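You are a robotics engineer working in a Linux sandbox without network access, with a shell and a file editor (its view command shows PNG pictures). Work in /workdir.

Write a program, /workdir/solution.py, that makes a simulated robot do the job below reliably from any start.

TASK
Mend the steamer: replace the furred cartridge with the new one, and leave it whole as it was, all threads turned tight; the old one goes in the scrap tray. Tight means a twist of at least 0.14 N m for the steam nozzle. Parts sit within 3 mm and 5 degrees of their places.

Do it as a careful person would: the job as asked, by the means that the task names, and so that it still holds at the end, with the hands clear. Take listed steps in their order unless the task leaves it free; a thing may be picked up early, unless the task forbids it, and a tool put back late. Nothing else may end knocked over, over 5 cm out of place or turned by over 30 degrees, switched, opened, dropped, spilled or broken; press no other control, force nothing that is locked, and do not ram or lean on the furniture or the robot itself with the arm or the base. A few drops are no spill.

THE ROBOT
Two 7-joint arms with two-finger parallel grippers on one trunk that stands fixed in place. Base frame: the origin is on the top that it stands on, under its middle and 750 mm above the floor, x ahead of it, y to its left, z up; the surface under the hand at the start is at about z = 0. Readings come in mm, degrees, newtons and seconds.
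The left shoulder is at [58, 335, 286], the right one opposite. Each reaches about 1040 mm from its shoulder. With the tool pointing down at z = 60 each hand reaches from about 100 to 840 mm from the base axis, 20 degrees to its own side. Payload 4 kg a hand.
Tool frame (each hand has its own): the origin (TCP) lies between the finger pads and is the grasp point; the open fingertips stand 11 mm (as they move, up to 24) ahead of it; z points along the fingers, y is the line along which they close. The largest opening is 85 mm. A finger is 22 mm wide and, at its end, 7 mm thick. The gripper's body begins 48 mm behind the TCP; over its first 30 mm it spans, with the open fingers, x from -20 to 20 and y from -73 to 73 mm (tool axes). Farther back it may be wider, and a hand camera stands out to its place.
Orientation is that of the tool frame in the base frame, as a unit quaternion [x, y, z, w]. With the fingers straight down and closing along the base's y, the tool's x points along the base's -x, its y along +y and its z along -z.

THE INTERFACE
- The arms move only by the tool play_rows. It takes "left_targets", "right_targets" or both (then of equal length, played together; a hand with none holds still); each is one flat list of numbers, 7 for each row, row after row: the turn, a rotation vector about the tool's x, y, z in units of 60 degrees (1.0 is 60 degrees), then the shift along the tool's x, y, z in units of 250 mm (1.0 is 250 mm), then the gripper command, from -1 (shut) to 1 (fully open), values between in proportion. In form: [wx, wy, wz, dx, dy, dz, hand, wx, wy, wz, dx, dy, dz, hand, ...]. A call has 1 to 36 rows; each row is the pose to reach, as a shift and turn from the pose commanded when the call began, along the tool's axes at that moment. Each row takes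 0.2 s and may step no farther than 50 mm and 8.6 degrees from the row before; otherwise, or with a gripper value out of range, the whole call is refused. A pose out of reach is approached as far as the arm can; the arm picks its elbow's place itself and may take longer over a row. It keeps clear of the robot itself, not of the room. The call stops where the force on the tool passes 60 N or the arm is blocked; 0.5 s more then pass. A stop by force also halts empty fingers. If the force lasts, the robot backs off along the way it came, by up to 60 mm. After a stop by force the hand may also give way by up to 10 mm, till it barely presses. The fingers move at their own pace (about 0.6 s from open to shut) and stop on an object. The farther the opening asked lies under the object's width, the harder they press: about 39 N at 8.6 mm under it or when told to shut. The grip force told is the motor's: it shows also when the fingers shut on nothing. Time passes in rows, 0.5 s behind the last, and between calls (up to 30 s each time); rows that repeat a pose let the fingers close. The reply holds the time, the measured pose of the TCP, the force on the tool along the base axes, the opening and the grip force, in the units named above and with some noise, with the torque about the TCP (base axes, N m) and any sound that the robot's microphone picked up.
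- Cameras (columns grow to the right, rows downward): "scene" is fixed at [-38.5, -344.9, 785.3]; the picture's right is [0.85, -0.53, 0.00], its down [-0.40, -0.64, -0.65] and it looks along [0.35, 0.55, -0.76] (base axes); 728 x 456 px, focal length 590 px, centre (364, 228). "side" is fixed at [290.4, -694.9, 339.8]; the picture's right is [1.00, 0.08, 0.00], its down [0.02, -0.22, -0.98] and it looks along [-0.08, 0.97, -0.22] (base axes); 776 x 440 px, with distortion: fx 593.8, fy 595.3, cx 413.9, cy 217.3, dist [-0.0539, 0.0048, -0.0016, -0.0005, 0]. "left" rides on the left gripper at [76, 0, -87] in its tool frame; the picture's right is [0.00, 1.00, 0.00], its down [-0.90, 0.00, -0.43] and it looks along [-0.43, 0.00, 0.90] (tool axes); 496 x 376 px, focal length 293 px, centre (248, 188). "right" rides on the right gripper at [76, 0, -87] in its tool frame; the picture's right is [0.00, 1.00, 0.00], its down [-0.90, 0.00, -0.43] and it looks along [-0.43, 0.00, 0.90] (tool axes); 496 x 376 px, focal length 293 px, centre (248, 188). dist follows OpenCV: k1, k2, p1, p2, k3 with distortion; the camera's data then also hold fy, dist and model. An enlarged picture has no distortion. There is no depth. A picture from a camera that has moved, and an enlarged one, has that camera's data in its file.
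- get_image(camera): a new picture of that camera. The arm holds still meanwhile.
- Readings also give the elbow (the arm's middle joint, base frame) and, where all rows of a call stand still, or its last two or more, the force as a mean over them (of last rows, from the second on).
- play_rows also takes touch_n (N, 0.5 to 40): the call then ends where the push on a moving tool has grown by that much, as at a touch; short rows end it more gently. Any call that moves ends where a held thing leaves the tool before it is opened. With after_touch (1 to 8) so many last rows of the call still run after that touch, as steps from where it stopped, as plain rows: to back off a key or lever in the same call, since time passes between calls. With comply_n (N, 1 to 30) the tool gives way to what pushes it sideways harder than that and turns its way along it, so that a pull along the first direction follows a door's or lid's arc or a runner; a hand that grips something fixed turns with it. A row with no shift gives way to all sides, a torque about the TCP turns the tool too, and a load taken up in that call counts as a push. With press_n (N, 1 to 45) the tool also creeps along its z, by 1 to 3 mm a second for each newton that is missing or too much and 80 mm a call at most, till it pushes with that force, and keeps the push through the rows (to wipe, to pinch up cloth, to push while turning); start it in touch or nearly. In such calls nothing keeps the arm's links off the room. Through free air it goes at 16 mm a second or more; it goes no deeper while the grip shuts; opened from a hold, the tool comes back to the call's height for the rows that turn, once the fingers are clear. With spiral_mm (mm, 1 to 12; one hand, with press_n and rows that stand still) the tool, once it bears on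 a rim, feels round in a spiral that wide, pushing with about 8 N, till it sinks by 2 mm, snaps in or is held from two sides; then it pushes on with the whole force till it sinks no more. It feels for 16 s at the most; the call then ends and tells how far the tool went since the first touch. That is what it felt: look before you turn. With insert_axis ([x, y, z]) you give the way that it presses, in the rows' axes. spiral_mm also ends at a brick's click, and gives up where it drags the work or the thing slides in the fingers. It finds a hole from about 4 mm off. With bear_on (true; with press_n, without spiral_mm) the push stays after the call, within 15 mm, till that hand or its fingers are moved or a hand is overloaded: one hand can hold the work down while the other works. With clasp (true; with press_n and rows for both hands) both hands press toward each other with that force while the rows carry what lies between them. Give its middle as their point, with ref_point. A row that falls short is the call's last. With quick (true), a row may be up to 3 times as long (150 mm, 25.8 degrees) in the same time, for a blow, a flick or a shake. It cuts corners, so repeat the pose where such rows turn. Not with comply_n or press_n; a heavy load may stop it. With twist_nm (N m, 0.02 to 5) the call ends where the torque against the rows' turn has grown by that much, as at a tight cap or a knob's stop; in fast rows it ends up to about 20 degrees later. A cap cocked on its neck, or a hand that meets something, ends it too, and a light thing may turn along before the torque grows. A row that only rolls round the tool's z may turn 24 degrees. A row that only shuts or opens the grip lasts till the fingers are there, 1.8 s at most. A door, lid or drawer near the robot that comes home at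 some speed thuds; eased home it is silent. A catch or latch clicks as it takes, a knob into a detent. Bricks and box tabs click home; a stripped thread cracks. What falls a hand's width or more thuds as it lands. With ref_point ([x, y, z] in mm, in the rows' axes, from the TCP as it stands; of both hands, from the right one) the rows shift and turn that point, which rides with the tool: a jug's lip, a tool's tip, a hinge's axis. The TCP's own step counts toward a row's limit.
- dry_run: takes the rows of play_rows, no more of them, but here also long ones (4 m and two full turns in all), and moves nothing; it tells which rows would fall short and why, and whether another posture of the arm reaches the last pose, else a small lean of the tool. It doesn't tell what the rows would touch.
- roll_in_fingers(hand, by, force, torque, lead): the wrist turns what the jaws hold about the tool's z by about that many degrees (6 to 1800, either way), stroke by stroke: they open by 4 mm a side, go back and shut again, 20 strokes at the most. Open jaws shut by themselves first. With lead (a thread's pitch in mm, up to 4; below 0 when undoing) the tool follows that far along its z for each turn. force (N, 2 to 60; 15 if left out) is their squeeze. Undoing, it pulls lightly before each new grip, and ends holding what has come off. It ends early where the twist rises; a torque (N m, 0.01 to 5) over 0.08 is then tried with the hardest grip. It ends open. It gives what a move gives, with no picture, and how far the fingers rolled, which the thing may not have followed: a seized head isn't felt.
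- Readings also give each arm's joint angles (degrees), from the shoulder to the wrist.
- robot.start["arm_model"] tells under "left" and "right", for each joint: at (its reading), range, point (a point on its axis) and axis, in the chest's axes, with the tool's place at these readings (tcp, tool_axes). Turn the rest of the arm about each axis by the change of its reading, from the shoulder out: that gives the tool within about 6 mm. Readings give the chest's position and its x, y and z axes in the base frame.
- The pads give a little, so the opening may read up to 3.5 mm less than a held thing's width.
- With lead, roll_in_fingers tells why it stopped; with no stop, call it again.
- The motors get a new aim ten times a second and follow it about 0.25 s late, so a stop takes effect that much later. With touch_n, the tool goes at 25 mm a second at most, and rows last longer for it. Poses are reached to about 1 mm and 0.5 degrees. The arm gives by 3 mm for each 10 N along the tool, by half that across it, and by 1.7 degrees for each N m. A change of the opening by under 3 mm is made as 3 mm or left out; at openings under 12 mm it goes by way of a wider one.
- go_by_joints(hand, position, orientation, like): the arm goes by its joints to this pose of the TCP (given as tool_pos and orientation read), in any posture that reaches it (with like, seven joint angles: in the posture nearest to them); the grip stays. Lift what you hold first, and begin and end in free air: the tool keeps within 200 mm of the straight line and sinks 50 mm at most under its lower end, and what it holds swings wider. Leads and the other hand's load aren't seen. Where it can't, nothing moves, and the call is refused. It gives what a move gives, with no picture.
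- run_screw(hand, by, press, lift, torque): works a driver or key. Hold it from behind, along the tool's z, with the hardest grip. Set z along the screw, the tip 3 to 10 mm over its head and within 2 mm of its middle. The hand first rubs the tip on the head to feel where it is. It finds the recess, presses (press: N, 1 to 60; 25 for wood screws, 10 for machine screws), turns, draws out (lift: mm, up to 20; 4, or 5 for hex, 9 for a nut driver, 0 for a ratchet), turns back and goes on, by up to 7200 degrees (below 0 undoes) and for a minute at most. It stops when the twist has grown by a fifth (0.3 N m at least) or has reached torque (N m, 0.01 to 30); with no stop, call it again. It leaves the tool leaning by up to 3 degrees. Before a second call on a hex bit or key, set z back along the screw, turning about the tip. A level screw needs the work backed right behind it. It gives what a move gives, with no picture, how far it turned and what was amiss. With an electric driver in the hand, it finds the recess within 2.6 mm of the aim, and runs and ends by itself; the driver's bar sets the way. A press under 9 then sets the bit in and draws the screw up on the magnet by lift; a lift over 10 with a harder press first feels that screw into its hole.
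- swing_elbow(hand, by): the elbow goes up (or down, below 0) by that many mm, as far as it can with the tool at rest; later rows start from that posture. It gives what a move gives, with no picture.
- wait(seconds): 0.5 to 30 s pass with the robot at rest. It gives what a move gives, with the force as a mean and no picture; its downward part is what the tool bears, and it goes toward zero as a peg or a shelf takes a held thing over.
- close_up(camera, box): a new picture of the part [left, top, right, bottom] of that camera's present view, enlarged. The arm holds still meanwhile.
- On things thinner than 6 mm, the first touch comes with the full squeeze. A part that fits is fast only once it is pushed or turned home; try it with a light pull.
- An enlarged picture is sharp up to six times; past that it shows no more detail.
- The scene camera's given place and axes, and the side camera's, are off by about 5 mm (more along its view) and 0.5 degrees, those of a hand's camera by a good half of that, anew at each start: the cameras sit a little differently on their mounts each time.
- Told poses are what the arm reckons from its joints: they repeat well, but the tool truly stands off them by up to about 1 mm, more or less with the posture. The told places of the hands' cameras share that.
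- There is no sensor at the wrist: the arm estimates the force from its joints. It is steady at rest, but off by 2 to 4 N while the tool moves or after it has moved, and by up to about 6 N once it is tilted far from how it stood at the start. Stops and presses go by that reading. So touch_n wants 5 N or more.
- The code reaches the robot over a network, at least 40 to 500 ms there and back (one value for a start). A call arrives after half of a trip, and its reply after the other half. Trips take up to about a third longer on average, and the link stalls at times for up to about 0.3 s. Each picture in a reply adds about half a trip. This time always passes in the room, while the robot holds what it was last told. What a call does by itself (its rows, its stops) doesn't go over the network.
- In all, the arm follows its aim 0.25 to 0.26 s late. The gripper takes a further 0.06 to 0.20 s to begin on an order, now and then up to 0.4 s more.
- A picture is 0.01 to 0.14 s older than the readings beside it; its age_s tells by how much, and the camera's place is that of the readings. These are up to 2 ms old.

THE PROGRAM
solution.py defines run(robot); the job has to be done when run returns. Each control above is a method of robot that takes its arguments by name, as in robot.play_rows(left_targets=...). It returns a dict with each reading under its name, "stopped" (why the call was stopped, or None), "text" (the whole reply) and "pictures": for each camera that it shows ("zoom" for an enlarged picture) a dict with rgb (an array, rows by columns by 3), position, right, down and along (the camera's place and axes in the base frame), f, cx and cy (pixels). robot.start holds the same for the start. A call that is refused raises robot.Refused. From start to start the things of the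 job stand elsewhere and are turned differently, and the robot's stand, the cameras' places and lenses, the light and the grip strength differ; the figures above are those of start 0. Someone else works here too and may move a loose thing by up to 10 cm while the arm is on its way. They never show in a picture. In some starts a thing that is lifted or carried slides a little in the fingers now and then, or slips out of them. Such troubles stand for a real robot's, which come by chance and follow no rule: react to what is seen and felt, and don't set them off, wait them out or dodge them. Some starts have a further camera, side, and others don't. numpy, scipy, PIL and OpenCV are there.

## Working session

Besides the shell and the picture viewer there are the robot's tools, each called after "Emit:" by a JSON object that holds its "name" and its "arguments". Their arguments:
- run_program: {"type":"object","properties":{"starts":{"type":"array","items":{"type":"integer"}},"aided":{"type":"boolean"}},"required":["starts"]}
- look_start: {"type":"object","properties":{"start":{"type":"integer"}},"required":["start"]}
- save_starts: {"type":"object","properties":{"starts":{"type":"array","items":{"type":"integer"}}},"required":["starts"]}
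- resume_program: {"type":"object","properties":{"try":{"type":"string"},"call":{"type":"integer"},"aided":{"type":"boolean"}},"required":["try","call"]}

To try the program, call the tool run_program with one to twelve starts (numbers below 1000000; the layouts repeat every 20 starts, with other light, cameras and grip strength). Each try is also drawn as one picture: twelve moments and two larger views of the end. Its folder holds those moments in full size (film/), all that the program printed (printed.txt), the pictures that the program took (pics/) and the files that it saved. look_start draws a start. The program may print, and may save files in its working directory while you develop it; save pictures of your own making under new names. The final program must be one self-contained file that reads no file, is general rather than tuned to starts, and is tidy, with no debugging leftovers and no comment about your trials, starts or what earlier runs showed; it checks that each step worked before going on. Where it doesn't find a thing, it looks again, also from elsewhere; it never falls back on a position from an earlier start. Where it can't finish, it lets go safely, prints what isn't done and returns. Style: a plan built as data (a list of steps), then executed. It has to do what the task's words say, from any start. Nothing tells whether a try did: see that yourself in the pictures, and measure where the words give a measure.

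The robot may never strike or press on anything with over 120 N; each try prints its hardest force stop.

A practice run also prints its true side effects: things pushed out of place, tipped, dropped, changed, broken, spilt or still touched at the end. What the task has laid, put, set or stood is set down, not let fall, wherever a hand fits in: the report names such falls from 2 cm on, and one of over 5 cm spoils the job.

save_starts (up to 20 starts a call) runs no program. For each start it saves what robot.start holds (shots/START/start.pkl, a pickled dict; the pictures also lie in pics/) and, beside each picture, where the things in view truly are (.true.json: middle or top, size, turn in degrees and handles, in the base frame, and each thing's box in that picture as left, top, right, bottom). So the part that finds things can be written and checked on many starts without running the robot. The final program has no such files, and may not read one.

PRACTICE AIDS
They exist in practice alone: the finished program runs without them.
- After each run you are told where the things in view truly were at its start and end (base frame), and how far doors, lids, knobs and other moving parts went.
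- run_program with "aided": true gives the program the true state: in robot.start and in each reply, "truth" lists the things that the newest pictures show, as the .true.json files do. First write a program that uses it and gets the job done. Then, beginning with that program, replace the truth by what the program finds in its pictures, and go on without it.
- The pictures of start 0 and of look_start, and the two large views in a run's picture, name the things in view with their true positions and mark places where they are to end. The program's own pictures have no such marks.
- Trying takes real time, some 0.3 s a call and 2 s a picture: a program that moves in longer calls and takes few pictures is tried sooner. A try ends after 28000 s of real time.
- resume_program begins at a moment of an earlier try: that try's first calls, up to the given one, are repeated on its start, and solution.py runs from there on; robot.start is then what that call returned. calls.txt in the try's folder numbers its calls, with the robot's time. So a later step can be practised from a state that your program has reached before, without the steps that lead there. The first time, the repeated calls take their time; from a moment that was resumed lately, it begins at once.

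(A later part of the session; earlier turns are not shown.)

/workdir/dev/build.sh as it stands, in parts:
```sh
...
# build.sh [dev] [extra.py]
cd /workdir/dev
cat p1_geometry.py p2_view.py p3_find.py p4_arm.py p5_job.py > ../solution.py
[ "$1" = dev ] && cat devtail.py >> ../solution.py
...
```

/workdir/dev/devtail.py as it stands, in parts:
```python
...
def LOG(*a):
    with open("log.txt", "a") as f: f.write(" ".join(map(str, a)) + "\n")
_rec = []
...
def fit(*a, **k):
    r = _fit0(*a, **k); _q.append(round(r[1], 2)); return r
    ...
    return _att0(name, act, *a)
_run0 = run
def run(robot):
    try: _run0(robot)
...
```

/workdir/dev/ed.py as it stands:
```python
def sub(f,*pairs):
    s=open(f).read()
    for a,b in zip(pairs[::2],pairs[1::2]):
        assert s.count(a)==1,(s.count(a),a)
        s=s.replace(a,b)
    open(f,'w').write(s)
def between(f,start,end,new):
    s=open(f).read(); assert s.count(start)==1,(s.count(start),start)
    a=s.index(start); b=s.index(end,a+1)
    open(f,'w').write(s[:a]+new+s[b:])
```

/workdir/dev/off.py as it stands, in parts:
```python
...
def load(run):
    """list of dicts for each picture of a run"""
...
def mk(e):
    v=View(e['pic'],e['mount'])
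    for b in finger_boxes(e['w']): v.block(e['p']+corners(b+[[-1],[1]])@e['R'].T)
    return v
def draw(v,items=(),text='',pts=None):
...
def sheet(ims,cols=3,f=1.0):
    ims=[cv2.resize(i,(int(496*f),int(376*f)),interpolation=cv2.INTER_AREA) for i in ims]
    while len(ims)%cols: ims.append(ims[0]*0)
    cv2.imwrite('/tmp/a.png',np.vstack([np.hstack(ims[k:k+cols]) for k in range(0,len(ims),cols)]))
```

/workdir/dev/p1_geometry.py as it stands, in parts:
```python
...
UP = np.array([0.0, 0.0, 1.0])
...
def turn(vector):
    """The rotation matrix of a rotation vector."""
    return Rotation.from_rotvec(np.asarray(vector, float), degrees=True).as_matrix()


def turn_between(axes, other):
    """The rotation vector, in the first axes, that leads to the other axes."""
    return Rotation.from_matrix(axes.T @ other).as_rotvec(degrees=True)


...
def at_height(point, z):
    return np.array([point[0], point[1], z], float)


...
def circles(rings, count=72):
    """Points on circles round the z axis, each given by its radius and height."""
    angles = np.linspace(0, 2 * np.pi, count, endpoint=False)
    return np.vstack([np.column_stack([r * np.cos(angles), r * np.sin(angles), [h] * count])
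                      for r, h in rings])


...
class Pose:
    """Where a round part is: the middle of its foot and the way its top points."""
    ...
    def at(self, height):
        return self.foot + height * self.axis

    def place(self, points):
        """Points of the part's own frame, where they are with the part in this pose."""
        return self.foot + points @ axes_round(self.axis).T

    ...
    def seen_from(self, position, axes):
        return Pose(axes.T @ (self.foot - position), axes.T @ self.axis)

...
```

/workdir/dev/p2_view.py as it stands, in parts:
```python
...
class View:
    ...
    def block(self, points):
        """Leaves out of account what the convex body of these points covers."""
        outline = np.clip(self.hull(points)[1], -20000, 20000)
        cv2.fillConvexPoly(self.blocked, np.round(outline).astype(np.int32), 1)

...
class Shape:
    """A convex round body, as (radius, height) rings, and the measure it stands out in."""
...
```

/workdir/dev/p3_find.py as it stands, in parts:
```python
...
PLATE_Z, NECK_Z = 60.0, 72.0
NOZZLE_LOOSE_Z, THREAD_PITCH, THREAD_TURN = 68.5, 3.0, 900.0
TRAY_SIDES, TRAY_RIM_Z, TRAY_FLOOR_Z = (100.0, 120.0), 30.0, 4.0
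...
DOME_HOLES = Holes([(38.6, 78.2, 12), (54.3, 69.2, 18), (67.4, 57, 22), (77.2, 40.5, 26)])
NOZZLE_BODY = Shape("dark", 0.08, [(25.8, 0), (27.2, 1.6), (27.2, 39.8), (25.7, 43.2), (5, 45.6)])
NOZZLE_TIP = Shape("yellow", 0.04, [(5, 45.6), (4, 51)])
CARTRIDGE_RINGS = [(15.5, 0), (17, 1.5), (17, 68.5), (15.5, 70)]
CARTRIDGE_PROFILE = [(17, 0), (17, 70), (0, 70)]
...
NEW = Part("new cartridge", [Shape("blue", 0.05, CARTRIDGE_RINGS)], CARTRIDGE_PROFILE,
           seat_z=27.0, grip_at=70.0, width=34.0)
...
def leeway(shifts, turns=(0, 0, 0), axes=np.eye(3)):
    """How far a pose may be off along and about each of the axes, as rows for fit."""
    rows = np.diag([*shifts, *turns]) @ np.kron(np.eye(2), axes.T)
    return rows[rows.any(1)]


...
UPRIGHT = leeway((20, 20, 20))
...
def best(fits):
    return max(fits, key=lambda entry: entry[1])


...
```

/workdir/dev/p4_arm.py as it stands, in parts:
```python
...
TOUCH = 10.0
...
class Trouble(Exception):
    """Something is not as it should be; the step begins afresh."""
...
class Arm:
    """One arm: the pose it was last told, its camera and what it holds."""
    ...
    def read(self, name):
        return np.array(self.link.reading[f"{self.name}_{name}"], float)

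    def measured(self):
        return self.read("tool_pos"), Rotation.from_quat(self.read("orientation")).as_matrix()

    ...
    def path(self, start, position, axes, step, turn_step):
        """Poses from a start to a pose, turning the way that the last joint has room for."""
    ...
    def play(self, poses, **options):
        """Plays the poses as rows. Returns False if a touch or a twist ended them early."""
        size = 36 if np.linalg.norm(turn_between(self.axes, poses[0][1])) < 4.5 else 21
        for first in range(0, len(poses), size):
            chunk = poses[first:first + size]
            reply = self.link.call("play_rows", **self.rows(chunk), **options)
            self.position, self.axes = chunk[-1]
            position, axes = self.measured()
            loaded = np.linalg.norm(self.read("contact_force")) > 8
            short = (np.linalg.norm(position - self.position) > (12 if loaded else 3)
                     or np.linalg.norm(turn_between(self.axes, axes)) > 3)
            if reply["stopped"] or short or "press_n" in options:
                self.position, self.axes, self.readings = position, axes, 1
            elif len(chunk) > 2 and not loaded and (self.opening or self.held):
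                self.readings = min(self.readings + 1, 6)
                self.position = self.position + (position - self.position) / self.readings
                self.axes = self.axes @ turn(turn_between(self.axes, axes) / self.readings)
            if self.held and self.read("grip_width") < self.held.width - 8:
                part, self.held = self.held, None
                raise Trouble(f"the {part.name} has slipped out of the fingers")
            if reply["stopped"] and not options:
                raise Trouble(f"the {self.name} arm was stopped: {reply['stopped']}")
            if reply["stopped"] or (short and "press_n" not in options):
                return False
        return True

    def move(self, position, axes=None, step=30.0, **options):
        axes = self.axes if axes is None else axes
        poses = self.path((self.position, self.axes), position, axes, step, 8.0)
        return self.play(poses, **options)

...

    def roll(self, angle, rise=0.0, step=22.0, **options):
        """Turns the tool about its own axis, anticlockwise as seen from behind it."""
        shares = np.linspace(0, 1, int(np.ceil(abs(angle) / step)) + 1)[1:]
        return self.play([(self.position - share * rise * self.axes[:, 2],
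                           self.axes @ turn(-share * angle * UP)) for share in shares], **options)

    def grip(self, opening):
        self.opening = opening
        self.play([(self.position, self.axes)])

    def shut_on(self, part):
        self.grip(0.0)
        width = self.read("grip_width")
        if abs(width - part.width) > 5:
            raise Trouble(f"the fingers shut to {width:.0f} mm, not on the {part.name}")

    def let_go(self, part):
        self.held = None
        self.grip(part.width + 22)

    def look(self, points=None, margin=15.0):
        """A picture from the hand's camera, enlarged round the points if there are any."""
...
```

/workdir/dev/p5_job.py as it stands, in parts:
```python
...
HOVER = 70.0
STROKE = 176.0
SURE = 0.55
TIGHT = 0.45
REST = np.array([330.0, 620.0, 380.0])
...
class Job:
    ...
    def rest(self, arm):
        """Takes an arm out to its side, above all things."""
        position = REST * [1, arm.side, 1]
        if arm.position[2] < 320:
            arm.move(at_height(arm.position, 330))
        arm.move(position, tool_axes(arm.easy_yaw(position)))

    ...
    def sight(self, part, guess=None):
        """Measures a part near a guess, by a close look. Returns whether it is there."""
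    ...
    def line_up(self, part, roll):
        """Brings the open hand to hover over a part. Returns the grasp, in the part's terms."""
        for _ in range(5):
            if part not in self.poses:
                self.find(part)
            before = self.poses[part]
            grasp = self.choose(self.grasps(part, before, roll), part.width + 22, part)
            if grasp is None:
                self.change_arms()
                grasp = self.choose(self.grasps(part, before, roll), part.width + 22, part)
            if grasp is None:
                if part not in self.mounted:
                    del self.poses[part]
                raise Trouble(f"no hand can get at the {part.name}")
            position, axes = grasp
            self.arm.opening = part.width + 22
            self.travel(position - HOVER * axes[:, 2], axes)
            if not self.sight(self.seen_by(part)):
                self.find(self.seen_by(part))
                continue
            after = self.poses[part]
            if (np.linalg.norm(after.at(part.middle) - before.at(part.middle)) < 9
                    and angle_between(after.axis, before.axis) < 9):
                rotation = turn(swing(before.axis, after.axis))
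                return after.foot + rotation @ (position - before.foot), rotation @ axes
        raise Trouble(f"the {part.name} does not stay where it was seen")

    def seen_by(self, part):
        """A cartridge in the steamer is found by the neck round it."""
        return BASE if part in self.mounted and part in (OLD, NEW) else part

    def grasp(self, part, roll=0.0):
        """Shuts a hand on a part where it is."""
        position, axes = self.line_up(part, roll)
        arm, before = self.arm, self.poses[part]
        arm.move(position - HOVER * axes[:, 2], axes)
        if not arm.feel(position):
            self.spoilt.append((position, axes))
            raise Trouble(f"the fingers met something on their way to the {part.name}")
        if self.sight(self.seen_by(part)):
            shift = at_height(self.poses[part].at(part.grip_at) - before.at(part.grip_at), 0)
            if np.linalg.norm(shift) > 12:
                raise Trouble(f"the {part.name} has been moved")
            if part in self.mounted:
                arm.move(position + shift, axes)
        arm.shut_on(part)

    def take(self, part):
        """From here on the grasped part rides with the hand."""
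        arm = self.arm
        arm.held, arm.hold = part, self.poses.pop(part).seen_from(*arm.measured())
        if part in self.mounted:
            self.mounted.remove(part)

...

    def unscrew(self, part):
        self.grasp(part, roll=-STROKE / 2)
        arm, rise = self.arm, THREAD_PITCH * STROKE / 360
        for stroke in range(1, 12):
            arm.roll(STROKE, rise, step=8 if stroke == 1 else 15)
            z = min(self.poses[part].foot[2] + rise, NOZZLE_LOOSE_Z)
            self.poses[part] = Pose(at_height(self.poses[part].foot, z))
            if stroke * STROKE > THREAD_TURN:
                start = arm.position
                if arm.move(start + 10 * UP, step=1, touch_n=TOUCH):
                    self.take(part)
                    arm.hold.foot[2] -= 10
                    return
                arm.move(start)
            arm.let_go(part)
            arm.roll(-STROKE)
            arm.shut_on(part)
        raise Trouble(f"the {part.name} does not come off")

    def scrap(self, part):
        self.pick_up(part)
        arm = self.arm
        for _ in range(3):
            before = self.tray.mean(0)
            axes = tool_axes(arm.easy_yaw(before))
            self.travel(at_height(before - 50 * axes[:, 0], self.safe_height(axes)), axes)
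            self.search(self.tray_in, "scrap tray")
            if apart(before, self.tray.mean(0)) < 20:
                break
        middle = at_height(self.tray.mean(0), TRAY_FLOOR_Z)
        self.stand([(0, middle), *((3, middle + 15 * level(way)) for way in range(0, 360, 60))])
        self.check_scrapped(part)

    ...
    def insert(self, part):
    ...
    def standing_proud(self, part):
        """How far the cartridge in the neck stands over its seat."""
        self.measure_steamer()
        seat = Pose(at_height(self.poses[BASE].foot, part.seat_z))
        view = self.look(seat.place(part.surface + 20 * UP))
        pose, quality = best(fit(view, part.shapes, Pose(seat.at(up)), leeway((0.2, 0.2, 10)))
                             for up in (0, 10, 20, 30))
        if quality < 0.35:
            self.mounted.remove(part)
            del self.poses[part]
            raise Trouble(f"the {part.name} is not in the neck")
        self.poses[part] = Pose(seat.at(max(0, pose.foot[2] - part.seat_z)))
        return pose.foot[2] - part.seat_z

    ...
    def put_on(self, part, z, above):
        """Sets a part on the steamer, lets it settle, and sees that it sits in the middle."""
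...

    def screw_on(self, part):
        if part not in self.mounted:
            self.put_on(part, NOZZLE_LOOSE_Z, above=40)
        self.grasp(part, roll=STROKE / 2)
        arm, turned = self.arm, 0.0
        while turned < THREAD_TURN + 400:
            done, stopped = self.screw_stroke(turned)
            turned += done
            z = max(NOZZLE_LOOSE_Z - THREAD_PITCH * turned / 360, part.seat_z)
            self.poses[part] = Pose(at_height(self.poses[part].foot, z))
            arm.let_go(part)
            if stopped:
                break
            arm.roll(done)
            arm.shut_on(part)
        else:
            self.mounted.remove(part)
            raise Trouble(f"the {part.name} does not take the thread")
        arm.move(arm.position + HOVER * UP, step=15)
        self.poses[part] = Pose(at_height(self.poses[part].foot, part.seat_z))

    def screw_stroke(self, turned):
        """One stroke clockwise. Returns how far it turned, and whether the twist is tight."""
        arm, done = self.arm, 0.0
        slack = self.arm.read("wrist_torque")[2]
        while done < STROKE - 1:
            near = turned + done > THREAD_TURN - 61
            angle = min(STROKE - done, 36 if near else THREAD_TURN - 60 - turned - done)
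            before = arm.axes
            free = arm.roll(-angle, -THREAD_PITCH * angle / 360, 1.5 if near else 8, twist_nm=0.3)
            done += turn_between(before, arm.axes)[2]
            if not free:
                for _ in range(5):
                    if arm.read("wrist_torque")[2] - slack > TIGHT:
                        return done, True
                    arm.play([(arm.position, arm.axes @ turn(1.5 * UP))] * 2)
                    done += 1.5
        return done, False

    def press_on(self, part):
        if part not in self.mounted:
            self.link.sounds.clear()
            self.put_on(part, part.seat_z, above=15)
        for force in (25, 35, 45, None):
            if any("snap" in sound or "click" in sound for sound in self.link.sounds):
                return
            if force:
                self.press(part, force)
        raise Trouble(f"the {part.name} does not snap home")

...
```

```bash
cd /workdir; cat > /tmp/g.py <<'E'
import pickle,glob,re,collections
c=collections.Counter()
for f in glob.glob('runs/*/rec.pkl'):
    s,rec=pickle.load(open(f,'rb'))
    for control,kw,r,w in rec:
        for l in r['text'].split('\n'):
            if not l.startswith(("left_","right_","chest","time_s")): c[control+': '+re.sub(r'-?[\d.]+','N',l)[:330]]+=1
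        c['keys '+control+str(sorted(k for k in r if not k.startswith(('left_','right_'))))]+=1
for k,n in c.most_common(): print(n,k)
E
python /tmp/g.py; grep -rhi "short" runs/*/printed.txt | sed 's/[-0-9.]\+/N/g' | cut -c1-260 | sort | uniq -c | sort -rn | head; head -c 1200 runs/015_start0/calls.txt
```

```text
406 play_rows: right joints allow a turn about the tool's z of: [N, N]
370 keys play_rows['chest axes', 'chest position', 'pictures', "right joints allow a turn about the tool's z of", 'stopped', 'text', 'time_s', 'truth']
360 close_up: N times; it has an f, cx and cy of its own
139 play_rows: left joints allow a turn about the tool's z of: [N, N]
127 keys play_rows['chest axes', 'chest position', "left joints allow a turn about the tool's z of", 'pictures', 'stopped', 'text', 'time_s', 'truth']
89 get_image: taken
89 keys get_image['pictures', 'stopped', 'taken', 'text', 'truth']
47 dry_run: every row is in reach
47 keys dry_run['every row is in reach', 'pictures', 'stopped', 'text', 'truth']
15 play_rows: stopped in row N (right hand): the force on the tool changed by as much as was asked; the commanded pose now lies on the row's line, as far along as the tool got
15 play_rows: right hand out of reach, approached as far as the arm can: row N (row N: joint N at its end (N is at the shoulder); short by N mm and N degrees)
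15 keys play_rows['chest axes', 'chest position', 'pictures', 'right hand out of reach, approached as far as the arm can', "right joints allow a turn about the tool's z of", 'stopped', 'text', 'time_s', 'truth']
14 keys close_up['1.59 times; it has an f, cx and cy of its own', 'pictures', 'stopped', 'text', 'truth']
12 keys close_up['3.24 times; it has an f, cx and cy of its own', 'pictures', 'stopped', 'text', 'truth']
12 keys close_up['3.13 times; it has an f, cx and cy of its own', 'pictures', 'stopped', 'text', 'truth']
11 keys close_up['2.72 times; it has an f, cx and cy of its own', 'pictures', 'stopped', 'text', 'truth']
10 keys close_up['1.58 times; it has an f, cx and cy of its own', 'pictures', 'stopped', 'text', 'truth']
10 keys close_up['2.71 times; it has an f, cx and cy of its own', 'pictures', 'stopped', 'text', 'truth']
9 keys close_up['1.16 times; it has an f, cx and cy of its own', 'pictures', 'stopped', 'text', 'truth']
9 keys close_up['2.52 times; it has an f, cx and cy of its own', 'pictures', 'stopped', 'text', 'truth']
9 keys close_up['1.57 times; it has an f, cx and cy of its own', 'pictures', 'stopped', 'text', 'truth']
8 keys close_up['2.67 times; it has an f, cx and cy of its own', 'pictures', 'stopped', 'text', 'truth']
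8 keys close_up['2.82 times; it has an f, cx and cy of its own', 'pictures', 'stopped', 'text', 'truth']
7 keys close_up['1.49 times; it has an f, cx and cy of its own', 'pictures', 'stopped', 'text', 'truth']
7 keys close_up['2.62 times; it has an f, cx and cy of its own', 'pictures', 'stopped', 'text', 'truth']
7 keys close_up['2.80 times; it has an f, cx and cy of its own', 'pictures', 'stopped', 'text', 'truth']
7 play_rows: stopped in row N (left hand): the force on the tool changed by as much as was asked; the commanded pose now lies on the row's line, as far along as the tool got
6 keys close_up['3.42 times; it has an f, cx and cy of its own', 'pictures', 'stopped', 'text', 'truth']
6 keys close_up['2.65 times; it has an f, cx and cy of its own', 'pictures', 'stopped', 'text', 'truth']
6 keys close_up['2.81 times; it has an f, cx and cy of its own', 'pictures', 'stopped', 'text', 'truth']
5 keys close_up['2.63 times; it has an f, cx and cy of its own', 'pictures', 'stopped', 'text', 'truth']
5 keys close_up['2.54 times; it has an f, cx and cy of its own', 'pictures', 'stopped', 'text', 'truth']
5 keys close_up['3.01 times; it has an f, cx and cy of its own', 'pictures', 'stopped', 'text', 'truth']
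5 keys close_up['2.70 times; it has an f, cx and cy of its own', 'pictures', 'stopped', 'text', 'truth']
5 keys close_up['2.74 times; it has an f, cx and cy of its own', 'pictures', 'stopped', 'text', 'truth']
5 keys close_up['2.93 times; it has an f, cx and cy of its own', 'pictures', 'stopped', 'text', 'truth']
5 keys close_up['1.55 times; it has an f, cx and cy of its own', 'pictures', 'stopped', 'text', 'truth']
5 keys close_up['3.02 times; it has an f, cx and cy of its own', 'pictures', 'stopped', 'text', 'truth']
5 keys close_up['1.53 times; it has an f, cx and cy of its own', 'pictures', 'stopped', 'text', 'truth']
4 keys play_rows['chest axes', 'chest position', 'heard', 'pictures', "right joints allow a turn about the tool's z of", 'stopped', 'text', 'time_s', 'truth']
4 keys play_rows['chest axes', 'chest position', 'pictures', "right joints allow a turn about the tool's z of", 'stopped', 'stopped in row 5 (right hand)', 'text', 'time_s', 'truth']
4 keys close_up['1.45 times; it has an f, cx and cy of its own', 'pictures', 'stopped', 'text', 'truth']
4 keys play_rows['chest axes', 'chest position', 'pictures', "right joints allow a turn about the tool's z of", 'stopped', 'stopped in row 7 (right hand)', 'text', 'time_s', 'truth']
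4 keys close_up['2.78 times; it has an f, cx and cy of its own', 'pictures', 'stopped', 'text', 'truth']
4 keys close_up['2.10 times; it has an f, cx and cy of its own', 'pictures', 'stopped', 'text', 'truth']
4 keys close_up['2.68 times; it has an f, cx and cy of its own', 'pictures', 'stopped', 'text', 'truth']
3 play_rows: heard: pop
3 keys close_up['1.17 times; it has an f, cx and cy of its own', 'pictures', 'stopped', 'text', 'truth']
3 keys play_rows['chest axes', 'chest position', 'pictures', "right joints allow a turn about the tool's z of", 'stopped', 'stopped in row 14 (right hand)', 'text', 'time_s', 'truth']
3 keys close_up['2.37 times; it has an f, cx and cy of its own', 'pictures', 'stopped', 'text', 'truth']
3 keys close_up['1.50 times; it has an f, cx and cy of its own', 'pictures', 'stopped', 'text', 'truth']
3 keys close_up['1.79 times; it has an f, cx and cy of its own', 'pictures', 'stopped', 'text', 'truth']
3 keys close_up['2.90 times; it has an f, cx and cy of its own', 'pictures', 'stopped', 'text', 'truth']
3 keys close_up['1.78 times; it has an f, cx and cy of its own', 'pictures', 'stopped', 'text', 'truth']
3 keys close_up['2.36 times; it has an f, cx and cy of its own', 'pictures', 'stopped', 'text', 'truth']
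3 keys close_up['2.87 times; it has an f, cx and cy of its own', 'pictures', 'stopped', 'text', 'truth']
3 keys close_up['2.99 times; it has an f, cx and cy of its own', 'pictures', 'stopped', 'text', 'truth']
3 keys close_up['1.24 times; it has an f, cx and cy of its own', 'pictures', 'stopped', 'text', 'truth']
3 keys close_up['3.14 times; it has an f, cx and cy of its own', 'pictures', 'stopped', 'text', 'truth']
3 keys close_up['2.53 times; it has an f, cx and cy of its own', 'pictures', 'stopped', 'text', 'truth']
3 keys close_up['1.56 times; it has an f, cx and cy of its own', 'pictures', 'stopped', 'text', 'truth']
3 keys close_up['2.29 times; it has an f, cx and cy of its own', 'pictures', 'stopped', 'text', 'truth']
2 keys close_up['1.38 times; it has an f, cx and cy of its own', 'pictures', 'stopped', 'text', 'truth']
2 keys close_up['3.94 times; it has an f, cx and cy of its own', 'pictures', 'stopped', 'text', 'truth']
2 keys close_up['3.67 times; it has an f, cx and cy of its own', 'pictures', 'stopped', 'text', 'truth']
2 keys play_rows['chest axes', 'chest position', 'pictures', "right joints allow a turn about the tool's z of", 'stopped', 'stopped in row 13 (right hand)', 'text', 'time_s', 'truth']
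2 keys close_up['2.34 times; it has an f, cx and cy of its own', 'pictures', 'stopped', 'text', 'truth']
2 keys close_up['2.42 times; it has an f, cx and cy of its own', 'pictures', 'stopped', 'text', 'truth']
2 keys close_up['1.80 times; it has an f, cx and cy of its own', 'pictures', 'stopped', 'text', 'truth']
2 keys close_up['2.89 times; it has an f, cx and cy of its own', 'pictures', 'stopped', 'text', 'truth']
2 keys close_up['3.30 times; it has an f, cx and cy of its own', 'pictures', 'stopped', 'text', 'truth']
2 play_rows: heard: snap
2 keys close_up['1.54 times; it has an f, cx and cy of its own', 'pictures', 'stopped', 'text', 'truth']
2 keys close_up['1.18 times; it has an f, cx and cy of its own', 'pictures', 'stopped', 'text', 'truth']
2 keys close_up['2.38 times; it has an f, cx and cy of its own', 'pictures', 'stopped', 'text', 'truth']
2 keys close_up['3.12 times; it has an f, cx and cy of its own', 'pictures', 'stopped', 'text', 'truth']
2 keys close_up['1.60 times; it has an f, cx and cy of its own', 'pictures', 'stopped', 'text', 'truth']
2 keys close_up['1.26 times; it has an f, cx and cy of its own', 'pictures', 'stopped', 'text', 'truth']
2 keys close_up['2.47 times; it has an f, cx and cy of its own', 'pictures', 'stopped', 'text', 'truth']
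2 keys close_up['3.20 times; it has an f, cx and cy of its own', 'pictures', 'stopped', 'text', 'truth']
2 keys close_up['3.16 times; it has an f, cx and cy of its own', 'pictures', 'stopped', 'text', 'truth']
2 keys close_up['1.27 times; it has an f, cx and cy of its own', 'pictures', 'stopped', 'text', 'truth']
2 keys close_up['2.31 times; it has an f, cx and cy of its own', 'pictures', 'stopped', 'text', 'truth']
2 keys close_up['3.04 times; it has an f, cx and cy of its own', 'pictures', 'stopped', 'text', 'truth']
2 keys go_by_joints['chest axes', 'chest position', 'pictures', 'stopped', 'text', 'time_s', 'truth']
2 keys close_up['1.28 times; it has an f, cx and cy of its own', 'pictures', 'stopped', 'text', 'truth']
2 keys play_rows['chest axes', 'chest position', "left joints allow a turn about the tool's z of", 'pictures', 'stopped', 'stopped in row 15 (left hand)', 'text', 'time_s', 'truth']
2 keys close_up['1.48 times; it has an f, cx and cy of its own', 'pictures', 'stopped', 'text', 'truth']
2 keys play_rows['chest axes', 'chest position', "left joints allow a turn about the tool's z of", 'pictures', 'stopped', 'stopped in row 6 (left hand)', 'text', 'time_s', 'truth']
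2 play_rows: stopped in row N (left hand): the torque grew by the amount asked; the commanded pose is now the measured one
2 play_rows: left hand out of reach, approached as far as the arm can: row N (row N: joint N at its end (N is at the shoulder); short by N mm and N degrees)
2 keys play_rows['chest axes', 'chest position', 'left hand out of reach, approached as far as the arm can', "left joints allow a turn about the tool's z of", 'pictures', 'stopped', 'text', 'time_s', 'truth']
1 keys close_up['2.91 times; it has an f, cx and cy of its own', 'pictures', 'stopped', 'text', 'truth']
1 keys close_up['5.97 times; it has an f, cx and cy of its own', 'pictures', 'stopped', 'text', 'truth']
1 keys close_up['3.44 times; it has an f, cx and cy of its own', 'pictures', 'stopped', 'text', 'truth']
1 keys close_up['2.88 times; it has an f, cx and cy of its own', 'pictures', 'stopped', 'text', 'truth']
1 keys play_rows['chest axes', 'chest position', 'pictures', "right joints allow a turn about the tool's z of", 'stopped', 'stopped in row 23 (right hand)', 'text', 'time_s', 'truth']
1 keys close_up['2.41 times; it has an f, cx and cy of its own', 'pictures', 'stopped', 'text', 'truth']
1 play_rows: stopped in row N (right hand): the torque grew by the amount asked; the commanded pose is now the measured one
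1 keys play_rows['chest axes', 'chest position', 'pictures', "right joints allow a turn about the tool's z of", 'stopped', 'stopped in row 18 (right hand)', 'text', 'time_s', 'truth']
1 keys play_rows['chest axes', 'chest position', 'pictures', "right joints allow a turn about the tool's z of", 'stopped', 'stopped in row 10 (right hand)', 'text', 'time_s', 'truth']
1 keys close_up['6.05 times; it has an f, cx and cy of its own', 'pictures', 'stopped', 'text', 'truth']
1 keys close_up['3.69 times; it has an f, cx and cy of its own', 'pictures', 'stopped', 'text', 'truth']
1 play_rows: stopped in row N (right hand): the held thing left the tool; the commanded pose is now the measured one
1 keys close_up['1.89 times; it has an f, cx and cy of its own', 'pictures', 'stopped', 'text', 'truth']
1 keys close_up['1.93 times; it has an f, cx and cy of its own', 'pictures', 'stopped', 'text', 'truth']
1 keys close_up['3.21 times; it has an f, cx and cy of its own', 'pictures', 'stopped', 'text', 'truth']
1 keys close_up['2.60 times; it has an f, cx and cy of its own', 'pictures', 'stopped', 'text', 'truth']
1 keys close_up['2.69 times; it has an f, cx and cy of its own', 'pictures', 'stopped', 'text', 'truth']
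1 keys close_up['2.57 times; it has an f, cx and cy of its own', 'pictures', 'stopped', 'text', 'truth']
1 keys close_up['1.99 times; it has an f, cx and cy of its own', 'pictures', 'stopped', 'text', 'truth']
1 keys close_up['2.05 times; it has an f, cx and cy of its own', 'pictures', 'stopped', 'text', 'truth']
1 keys close_up['3.10 times; it has an f, cx and cy of its own', 'pictures', 'stopped', 'text', 'truth']
1 keys close_up['1.51 times; it has an f, cx and cy of its own', 'pictures', 'stopped', 'text', 'truth']
1 keys close_up['1.25 times; it has an f, cx and cy of its own', 'pictures', 'stopped', 'text', 'truth']
1 keys close_up['1.52 times; it has an f, cx and cy of its own', 'pictures', 'stopped', 'text', 'truth']
1 keys close_up['1.94 times; it has an f, cx and cy of its own', 'pictures', 'stopped', 'text', 'truth']
1 keys close_up['2.17 times; it has an f, cx and cy of its own', 'pictures', 'stopped', 'text', 'truth']
1 keys close_up['3.03 times; it has an f, cx and cy of its own', 'pictures', 'stopped', 'text', 'truth']
1 keys close_up['2.28 times; it has an f, cx and cy of its own', 'pictures', 'stopped', 'text', 'truth']
1 keys close_up['1.47 times; it has an f, cx and cy of its own', 'pictures', 'stopped', 'text', 'truth']
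1 keys close_up['3.26 times; it has an f, cx and cy of its own', 'pictures', 'stopped', 'text', 'truth']
1 keys close_up['2.98 times; it has an f, cx and cy of its own', 'pictures', 'stopped', 'text', 'truth']
1 keys close_up['1.13 times; it has an f, cx and cy of its own', 'pictures', 'stopped', 'text', 'truth']
1 keys close_up['1.66 times; it has an f, cx and cy of its own', 'pictures', 'stopped', 'text', 'truth']
1 keys close_up['1.15 times; it has an f, cx and cy of its own', 'pictures', 'stopped', 'text', 'truth']
1 keys close_up['1.43 times; it has an f, cx and cy of its own', 'pictures', 'stopped', 'text', 'truth']
1 keys close_up['3.11 times; it has an f, cx and cy of its own', 'pictures', 'stopped', 'text', 'truth']
1 keys close_up['2.00 times; it has an f, cx and cy of its own', 'pictures', 'stopped', 'text', 'truth']
1 keys close_up['2.92 times; it has an f, cx and cy of its own', 'pictures', 'stopped', 'text', 'truth']
1 keys close_up['2.21 times; it has an f, cx and cy of its own', 'pictures', 'stopped', 'text', 'truth']
1 keys close_up['1.71 times; it has an f, cx and cy of its own', 'pictures', 'stopped', 'text', 'truth']
1 keys close_up['1.46 times; it has an f, cx and cy of its own', 'pictures', 'stopped', 'text', 'truth']
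1 keys close_up['1.72 times; it has an f, cx and cy of its own', 'pictures', 'stopped', 'text', 'truth']
1 keys close_up['2.22 times; it has an f, cx and cy of its own', 'pictures', 'stopped', 'text', 'truth']
1 keys close_up['2.12 times; it has an f, cx and cy of its own', 'pictures', 'stopped', 'text', 'truth']
1 keys close_up['1.69 times; it has an f, cx and cy of its own', 'pictures', 'stopped', 'text', 'truth']
1 keys close_up['2.01 times; it has an f, cx and cy of its own', 'pictures', 'stopped', 'text', 'truth']
1 keys close_up['1.20 times; it has an f, cx and cy of its own', 'pictures', 'stopped', 'text', 'truth']
1 keys close_up['3.18 times; it has an f, cx and cy of its own', 'pictures', 'stopped', 'text', 'truth']
1 keys close_up['2.46 times; it has an f, cx and cy of its own', 'pictures', 'stopped', 'text', 'truth']
1 keys close_up['2.49 times; it has an f, cx and cy of its own', 'pictures', 'stopped', 'text', 'truth']
1 keys close_up['1.21 times; it has an f, cx and cy of its own', 'pictures', 'stopped', 'text', 'truth']
1 keys close_up['1.12 times; it has an f, cx and cy of its own', 'pictures', 'stopped', 'text', 'truth']
1 keys close_up['1.08 times; it has an f, cx and cy of its own', 'pictures', 'stopped', 'text', 'truth']
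1 keys close_up['1.91 times; it has an f, cx and cy of its own', 'pictures', 'stopped', 'text', 'truth']
1 keys close_up['2.11 times; it has an f, cx and cy of its own', 'pictures', 'stopped', 'text', 'truth']
1 keys close_up['5.87 times; it has an f, cx and cy of its own', 'pictures', 'stopped', 'text', 'truth']
1 keys close_up['1.37 times; it has an f, cx and cy of its own', 'pictures', 'stopped', 'text', 'truth']
1 keys close_up['3.96 times; it has an f, cx and cy of its own', 'pictures', 'stopped', 'text', 'truth']
1 keys play_rows['chest axes', 'chest position', 'pictures', "right joints allow a turn about the tool's z of", 'stopped', 'stopped in row 12 (right hand)', 'text', 'time_s', 'truth']
1 keys close_up['2.76 times; it has an f, cx and cy of its own', 'pictures', 'stopped', 'text', 'truth']
1 keys close_up['3.40 times; it has an f, cx and cy of its own', 'pictures', 'stopped', 'text', 'truth']
1 keys close_up['3.33 times; it has an f, cx and cy of its own', 'pictures', 'stopped', 'text', 'truth']
1 keys close_up['2.32 times; it has an f, cx and cy of its own', 'pictures', 'stopped', 'text', 'truth']
1 keys close_up['2.33 times; it has an f, cx and cy of its own', 'pictures', 'stopped', 'text', 'truth']
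1 keys close_up['1.34 times; it has an f, cx and cy of its own', 'pictures', 'stopped', 'text', 'truth']
1 keys play_rows['chest axes', 'chest position', "left joints allow a turn about the tool's z of", 'pictures', 'stopped', 'stopped in row 14 (left hand)', 'text', 'time_s', 'truth']
1 keys close_up['3.49 times; it has an f, cx and cy of its own', 'pictures', 'stopped', 'text', 'truth']
1 keys close_up['2.56 times; it has an f, cx and cy of its own', 'pictures', 'stopped', 'text', 'truth']
1 keys play_rows['chest axes', 'chest position', "left joints allow a turn about the tool's z of", 'pictures', 'stopped', 'stopped in row 24 (left hand)', 'text', 'time_s', 'truth']
1 keys close_up['2.39 times; it has an f, cx and cy of its own', 'pictures', 'stopped', 'text', 'truth']
1 keys play_rows['chest axes', 'chest position', "left joints allow a turn about the tool's z of", 'pictures', 'stopped', 'stopped in row 21 (left hand)', 'text', 'time_s', 'truth']
1 keys play_rows['chest axes', 'chest position', "left joints allow a turn about the tool's z of", 'pictures', 'stopped', 'stopped in row 16 (left hand)', 'text', 'time_s', 'truth']
1 keys play_rows['chest axes', 'chest position', "left joints allow a turn about the tool's z of", 'pictures', 'stopped', 'stopped in row 12 (left hand)', 'text', 'time_s', 'truth']
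1 keys play_rows['chest axes', 'chest position', 'heard', "left joints allow a turn about the tool's z of", 'pictures', 'stopped', 'text', 'time_s', 'truth']
      4 #N  t=N right p=[N, N, N] rv=[  N  N N ] F=[N, N, N] T=[N, N, N] w=N g=N q=[N, N, N, N, N, N, N] stop=None ['right hand out of reach, approached as far as the arm can: row N (row N: joint N, N at its end (N is at the shoulder); short by N mm and N degrees)', "
      3 #N  t=N right p=[N, N, N] rv=[ N N N] F=[N, N, N] T=[N, N, N] w=N g=N q=[N, N, N, N, N, N, N] stop=None ['right hand out of reach, approached as far as the arm can: row N (row N: joint N at its end (N is at the shoulder); short by N mm and N degrees)', "right 
      2 #N  t=N right p=[N, N, N] rv=[ N N  N  ] F=[N, N, N] T=[N, N, N] w=N g=N q=[N, N, N, N, N, N, N] stop=None ['right hand out of reach, approached as far as the arm can: row N (row N: joint N at its end (N is at the shoulder); short by N mm and N degrees)', "rig
      1 #N  t=N right p=[N, N, N] rv=[ N   N N] F=[N, N, N] T=[N, N, N] w=N g=N q=[N, N, N, N, N, N, N] stop=None ['right hand out of reach, approached as far as the arm can: row N (row N: joint N at its end (N is at the shoulder); short by N mm and N degrees)', "righ
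      1 #N  t=N right p=[N, N, N] rv=[  N  N N] F=[N, N, N] T=[N, N, N] w=N g=N q=[N, N, N, N, N, N, N] stop=None ['right hand out of reach, approached as far as the arm can: row N (row N: joint N, N at its end (N is at the shoulder); short by N mm and N degrees)', "r
      1 #N  t=N right p=[N, N, N] rv=[  N   N N] F=[N, N, N] T=[N, N, N] w=N g=N q=[N, N, N, N, N, N, N] stop=None ['right hand out of reach, approached as far as the arm can: row N (row N: joint N, N at its end (N is at the shoulder); short by N mm and N degrees)', "
1 1.1 s play_rows
2 6.0 s play_rows
3 8.2 s play_rows
4 10.2 s play_rows
5 10.4 s get_image
6 10.7 s close_up
7 11.1 s close_up
8 13.2 s play_rows
9 13.4 s get_image
10 16.6 s play_rows
11 16.8 s get_image
12 17.8 s play_rows
13 21.9 s play_rows
14 22.8 s play_rows
15 23.0 s close_up
16 26.0 s play_rows
17 26.3 s close_up
18 27.7 s play_rows
19 27.9 s close_up
20 33.0 s play_rows
21 33.8 s play_rows
22 34.1 s close_up
23 35.5 s play_rows
24 35.7 s close_up
25 36.0 s dry_run
26 39.1 s play_rows
27 39.4 s close_up
28 40.3 s play_rows
29 43.9 s play_rows
30 44.0 s close_up
31 45.1 s play_rows
32 46.8 s play_rows
33 49.1 s play_rows
34 51.6 s play_rows
35 52.7 s play_rows
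36 53.0 s close_up
37 53.4 s dry_run
38 56.0 s play_rows
39 56.2 s close_up
40 57.2 s play_rows
41 62.4 s play_rows
42 65.8 s play_rows
43 67.5 s play_rows
44 68.8 s play_rows
45 70.5 s play_rows
46 70.7 s close_up
47 71.2 s dry_run
48 73.7 s play_rows
49 73.8 s close_up
50 74.8 s play_rows
51 78.3 s play_rows
52 78.6 s close_up
53 79.8 s play_rows
54 81.6 s play_rows
55 86.5 s play_rows
56 88.4 s play_rows
57 91.1 s play_rows
58 92.9 s play_rows
59 96.1 s play_rows
60 98.0 s play_rows
61 101.1 s play_rows
62 102.9 s 
```

```bash
cd /workdir; grep -h "out of reach" runs/01[345]*/log.txt | cut -c1-330 | sed 's/  */ /g' | head -8; grep -c "out of reach" runs/01[345]*/log.txt; grep -h "joints allow" -m2 runs/015_start0/log.txt | cut -c1-100; python - <<'E'
import pickle
s,rec=pickle.load(open('runs/015_start0/rec.pkl','rb'))
print(rec[53][2]['text']); print(rec[53][2]["right joints allow a turn about the tool's z of"])
E
```

```text
#9 act>survey>move r t=13.4 p=[312.5 173.5 366.5] e=[ 2.5 -26.5 6.5] y=0 l=[ 0.09 20.15] F=[-1.5 1.3 1.5] Tz=-0.1 w=85.1 q7=112 ['right hand out of reach, approached as far as the arm can: row 7 (row 7: joint 6 at its end (1 is at the shoulder); short by 28.0 mm and 0.0 degrees)']
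#57 act>set_aside>pick_up>grasp>line_up>find>search>move r t=74.8 p=[313.1 173.6 366.5] e=[ 3.1 -26.4 6.5] y=-0 l=[ 0.14 20.28] F=[-1.8 1.4 2.6] Tz=-0.07 w=56.3 q7=112 ['right hand out of reach, approached as far as the arm can: row 7 (row 7: joint 6 at its end (1 is at the shoulder); short by 28.0 mm and 0.0 degrees)']
#89 act>set_aside>pick_up>grasp>line_up>find>search>move r t=105.2 p=[310.9 182. 363.3] e=[ 0.9 -18. 3.3] y=0 l=[ 0.23 20.04] F=[-2.1 0.6 -0.4] Tz=0.06 w=49.3 q7=112 ['right hand out of reach, approached as far as the arm can: row 7 (row 7: joint 6 at its end (1 is at the shoulder); short by 19.0 mm and 0.0 degrees)']
#118 act>set_aside>pick_up>grasp>line_up>find>search>move r t=134.6 p=[312. 181.5 365.4] e=[ 2. -18.5 5.4] y=0 l=[ 0.46 20.04] F=[-0.9 0.8 -0.2] Tz=-0.01 w=49.6 q7=112 ['right hand out of reach, approached as far as the arm can: row 7 (row 7: joint 6 at its end (1 is at the shoulder); short by 19.0 mm and 0.0 degrees)']
#145 act>set_aside>pick_up>grasp>line_up>find>search>move r t=163.4 p=[311.8 190.2 364.5] e=[ 1.8 -9.8 4.5] y=-0 l=[ 1.46 19.46] F=[0.3 1.5 1.2] Tz=0.03 w=49.3 q7=113 ['right hand out of reach, approached as far as the arm can: row 7 (row 7: joint 6 at its end (1 is at the shoulder); short by 11.0 mm and 1.0 degrees)']
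#182 act>set_aside>pick_up>grasp>line_up>find>search>move r t=199.6 p=[311.9 182. 363.2] e=[ 1.9 -18. 3.2] y=0 l=[ 0.56 20.04] F=[-1. 1.7 2.7] Tz=0.17 w=49.3 q7=112 ['right hand out of reach, approached as far as the arm can: row 7 (row 7: joint 6 at its end (1 is at the shoulder); short by 19.0 mm and 0.0 degrees)']
#228 act>set_aside>pick_up>grasp>line_up>find>search>move r t=242.9 p=[311.8 182. 365.2] e=[ 1.8 -18. 5.2] y=-0 l=[ 0.89 20.03] F=[-3.1 0.3 1.6] Tz=-0.03 w=49.3 q7=113 ['right hand out of reach, approached as far as the arm can: row 7 (row 7: joint 6 at its end (1 is at the shoulder); short by 19.0 mm and 1.0 degrees)']
#255 act>set_aside>pick_up>grasp>line_up>find>search>move r t=271.3 p=[313.9 181.5 366.8] e=[ 3.9 -18.5 6.8] y=-0 l=[ 1.06 20.03] F=[-0.4 0.3 1.7] Tz=-0.05 w=49.3 q7=114 ['right hand out of reach, approached as far as the arm can: row 7 (row 7: joint 6 at its end (1 is at the shoulder); short by 19.0 mm and 1.0 degrees)']
runs/013_start0/log.txt:0
runs/014_start0/log.txt:15
runs/015_start0/log.txt:0
runs/015_start3/log.txt:2
time_s: 81.6
left_tool_pos: [329.8, 619.8, 380.3]
left_orientation: [0.92, 0.392, -0.001, 0.0]
left_contact_force: [2.2, -1.6, 0.5]
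left_mean force: [2.19, -1.55, 0.57]
left_wrist_torque: [0.29, 0.24, 0.18]
left_grip_width: 85.1
left_grasp_force: 0.1
left_joint angles: [-48.8, 11.4, -2.1, 80.2, 0.4, 88.6, 0.6]
left_elbow: [110.0, 396.1, 698.0]
right_tool_pos: [274.9, -83.7, 94.4]
right_orientation: [0.944, -0.33, -0.001, 0.003]
right_contact_force: [-2.8, -1.7, 1.1]
right_mean force: [-2.38, -0.89, 1.11]
right_wrist_torque: [-0.26, -0.14, -0.17]
right_grip_width: 54.9
right_grasp_force: 38.1
right_joint angles: [41.8, 23.6, -8.9, 125.4, 6.8, 31.7, -94.4]
right_elbow: [188.9, -221.8, 672.1]
right joints allow a turn about the tool's z of: [160.0, -340.0]
chest position: [-0.1, -0.1, 285.9]
chest axes: [[1.0, 0.0, 0.0], [0.0, 1.0, 0.0], [0.0, 0.0, 1.0]]
[160.0, -340.0]
```

```bash
cd /workdir/dev; cat ed.py; cat > /tmp/e.py <<'E'
import sys; sys.path.insert(0,'/workdir/dev')
from ed import *
sub('p3_find.py',
'NOZZLE_BODY = Shape("dark", 0.08, [(25.8, 0), (27.2, 1.6), (27.2, 39.8), (25.7, 43.2), (5, 45.6)])',
'NOZZLE_BODY = Shape("dark", 0.08, [(25.8, 0), (27.6, 1.6), (27.6, 39.2), (25.8, 44.7), (5, 45.6)])',
'[(5, 45.6), (4, 51)])\n','[(4.5, 46.5), (4.2, 52)])\n',
'NOZZLE_LOOSE_Z, THREAD_PITCH, THREAD_TURN = 68.5, 3.0, 900.0','NOZZLE_LOOSE_Z, THREAD_LEAD = 67.5, 3.0 / 360')
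between('p4_arm.py','            position, axes = self.measured()\n            loaded','            if self.held and self.read',
'''            short = "out of reach" in reply["text"]
            if reply["stopped"] or short or "press_n" in options:
                self.reckon(anew=True)
            elif (len(chunk) > 2 and (self.opening or self.held)
                  and np.linalg.norm(self.read("contact_force")) < 8):
                self.reckon(anew=np.linalg.norm(self.measured()[0] - self.position) > 3)
''')
sub('p4_arm.py','''            if reply["stopped"] or (short and "press_n" not in options):
                return False
        return True
''','''            if reply["stopped"] or short:
                return False
        return True

    def reckon(self, anew):
        """Keeps the told pose a running mean of the readings, which wander round it."""
        position, axes = self.measured()
        self.readings = 1 if anew else min(self.readings + 1, 6)
        self.position = self.position + (position - self.position) / self.readings
        self.axes = self.axes @ turn(turn_between(self.axes, axes) / self.readings)
''')
between('p4_arm.py','    def roll(self','    def grip(self',
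'''    def roll(self, angle, shift, step=22.0, **options):
        """Turns the tool about its own axis, anticlockwise as seen from behind it."""
        shares = np.linspace(0, 1, int(np.ceil(abs(angle) / step)) + 1)[1:]
        return self.play([(self.position + share * shift, self.axes @ turn(-share * angle * UP))
                          for share in shares], **options)

    def twist(self, count=5):
        """The torque against a clockwise turn, as a mean of readings at rest."""
        readings = []
        for _ in range(count):
            self.play([(self.position, self.axes)])
            readings.append(self.read("wrist_torque")[2])
        return float(np.mean(readings))

''')
between('p5_job.py','    def unscrew(self','    def scrap(self',
'''    def wind(self, part, angle, **options):
        """Turns the gripped nozzle on its thread. Returns False if a twist ended that."""
        arm, before = self.arm, self.arm.axes
        free = arm.roll(angle, THREAD_LEAD * angle * UP, **options)
        rise = THREAD_LEAD * (angle if free else -turn_between(before, arm.axes)[2])
        self.poses[part] = Pose(self.poses[part].at(rise))
        return free

    def grip_anew(self, part, angle, first_place):
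        """Opens after a stroke, rolls back, and shuts over the axis that the hand went round."""
        arm = self.arm
        middle = (first_place + arm.measured()[0]) / 2
        arm.let_go(part)
        arm.roll(angle, at_height(middle - arm.position, 0))
        arm.shut_on(part)

    def unscrew(self, part):
        self.grasp(part, roll=-STROKE / 2)
        arm = self.arm
        for stroke in range(12):
            first_place = arm.measured()[0]
            self.wind(part, STROKE, step=15 if stroke else 8)
            if self.poses[part].foot[2] > NOZZLE_LOOSE_Z:
                self.poses[part] = Pose(at_height(self.poses[part].foot, NOZZLE_LOOSE_Z))
                hold, start = self.poses[part].seen_from(*arm.measured()), arm.position
                if arm.move(start + 10 * UP, step=1, touch_n=TOUCH):
                    self.take(part)
                    arm.hold = hold
                    return
                arm.move(start)
            self.grip_anew(part, -STROKE, first_place)
        raise Trouble(f"the {part.name} does not come off")

''')
between('p5_job.py','    def screw_on(self','    def press_on(self',
'''    def screw_on(self, part):
        if part not in self.mounted:
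            self.put_on(part, NOZZLE_LOOSE_Z, above=40)
        self.grasp(part, roll=STROKE / 2)
        arm = self.arm
        while True:
            first_place = arm.measured()[0]
            if self.screw_stroke(part):
                break
            if self.poses[part].foot[2] < part.seat_z - 400 * THREAD_LEAD:
                self.poses[part] = Pose(at_height(self.poses[part].foot, NOZZLE_LOOSE_Z))
                self.mounted.remove(part)
                raise Trouble(f"the {part.name} does not take the thread")
            self.grip_anew(part, STROKE, first_place)
        arm.let_go(part)
        arm.move(arm.position + HOVER * UP, step=15)
        seat = Pose(at_height(self.poses[part].foot, part.seat_z))
        pose, quality = fit(self.look(seat.place(part.surface)), part.shapes, seat, UPRIGHT)
        if quality > SURE and pose.foot[2] > part.seat_z + 4:
            self.poses[part] = Pose(at_height(seat.foot, pose.foot[2]))
            self.unscrew(part)
            raise Trouble(f"the {part.name} has jammed above its seat")
        self.poses[part] = seat

    def screw_stroke(self, part):
        """One stroke clockwise, slow near the seat. Returns whether the nozzle is tight."""
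        arm, start = self.arm, self.poses[part].foot[2]
        slack = arm.twist()
        while True:
            z = self.poses[part].foot[2]
            left, fast = STROKE - (start - z) / THREAD_LEAD, (z - part.seat_z) / THREAD_LEAD - 60
            if left < 1:
                return False
            angle, step = (min(left, fast), 8) if fast > 1 else (min(left, 36), 1.5)
            if not self.wind(part, -angle, step=step, twist_nm=0.3):
                twists = []
                while len(twists) < 5:
                    self.wind(part, -1.5, step=0.75)
                    twists.append(arm.twist() - slack)
                    if twists[-1] > TIGHT:
                        return True
                if min(twists[-3:]) > TIGHT / 2:    # the whole steamer turns along
                    return True

''')
sub('p5_job.py','TIGHT = 0.45','TIGHT = 0.5',
'''        if self.sight(self.seen_by(part)):
            shift = at_height(self.poses[part].at(part.grip_at) - before.at(part.grip_at), 0)
            if np.linalg.norm(shift) > 12:
                raise Trouble(f"the {part.name} has been moved")
            if part in self.mounted:
                arm.move(position + shift, axes)
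        arm.shut_on(part)
''','''        if not self.sight(self.seen_by(part)):
            self.spoilt.append((position, axes))
            raise Trouble(f"the {part.name} is not between the fingers")
        shift = at_height(self.poses[part].at(part.grip_at) - before.at(part.grip_at), 0)
        if np.linalg.norm(shift) > 12:
            raise Trouble(f"the {part.name} has been moved")
        if part in self.mounted:
            arm.move(position + shift, axes)
        arm.shut_on(part)
''',
'''        pose, quality = best(fit(view, part.shapes, Pose(seat.at(up)), leeway((0.2, 0.2, 10)))''',
'''        view.block(seat.place(circles([(part.radius + 2, -3), (24, NECK_Z - part.seat_z)])))
        pose, quality = best(fit(view, part.shapes, Pose(seat.at(up)), leeway((0.2, 0.2, 10)))''')
E
python /tmp/e.py; cat >> devtail.py <<'E'
_tw0 = Arm.twist
def _tw(self, count=5):
    global _play0
    Arm.play = _play0
    n = len(_rec); r = _tw0(self, count); Arm.play = _play
    LOG("   TWIST", round(r, 2), [x[2][self.name + "_wrist_torque"][2] for x in _rec[n:]]); return r
Arm.twist = _tw
E
python - <<'E'
import re
s=open('/workdir/dev/devtail.py').read()
i=s.index('_tw0 = Arm.twist'); tail=s[i:]; s=s[:i]
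s=s.replace('_run0 = run\n',tail+'_run0 = run\n'); open('/workdir/dev/devtail.py','w').write(s)
E
cat build.sh; ./build.sh dev; cd ..; python -c "import solution"; cat > dev/t9.py <<'E'
from off import *
for run in('015_start0','015_start3'):
    for e in load(run):
        if e['where'].endswith('standing_proud'):
            b=e['truth']['cap steamer']['centre']; v=mk(e); part=NEW
            seat=Pose([*{'015_start0':(277.33,-88.88),'015_start3':(256,-61.2)}[run],27])
            v.block(seat.place(circles([(part.radius + 2, -3), (24, NECK_Z - part.seat_z)])))
            fs=[fit(v, part.shapes, Pose(seat.at(up)), leeway((0.2, 0.2, 10))) for up in (0,10,20,30)]
            print([(round(p.foot[2],1),round(q,2)) for p,q in fs], e['truth']['new cartridge']['centre'])
            globals().setdefault('ims',[]).append(draw(v,[(part.shapes,seat)]))
sheet(ims,2,1.2)
E
cd dev; python t9.py
```

```text
def sub(f,*pairs):
    s=open(f).read()
    for a,b in zip(pairs[::2],pairs[1::2]):
        assert s.count(a)==1,(s.count(a),a)
        s=s.replace(a,b)
    open(f,'w').write(s)
def between(f,start,end,new):
    s=open(f).read(); assert s.count(start)==1,(s.count(start),start)
    a=s.index(start); b=s.index(end,a+1)
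    open(f,'w').write(s[:a]+new+s[b:])
#!/bin/bash
# build.sh [dev] [extra.py]
cd /workdir/dev
cat p1_geometry.py p2_view.py p3_find.py p4_arm.py p5_job.py > ../solution.py
[ "$1" = dev ] && cat devtail.py >> ../solution.py
[ -n "$2" ] && cat "$2" >> ../solution.py
python3 -m pyflakes ../solution.py 2>/dev/null | grep -v redefinition; python3 -c "import ast;ast.parse(open('../solution.py').read())"; wc -l ../solution.py
1483 ../solution.py
[(np.float64(24.5), 0.97), (np.float64(24.5), 0.97), (np.float64(47.0), 0.0), (np.float64(57.0), 0.0)] [278.0, -89.0, 62.0]
[(np.float64(32.7), 0.44), (np.float64(38.6), 0.0), (np.float64(49.1), 0.35), (np.float64(62.5), 0.51)] [255.0, -57.0, 90.0]
[(np.float64(36.9), 1.0), (np.float64(36.9), 1.0), (np.float64(36.9), 1.0), (np.float64(57.0), 0.0)] [257.0, -60.0, 71.0]
[(np.float64(24.8), 0.93), (np.float64(24.8), 0.93), (np.float64(47.0), 0.0), (np.float64(57.0), 0.0)] [258.0, -61.0, 62.0]
```

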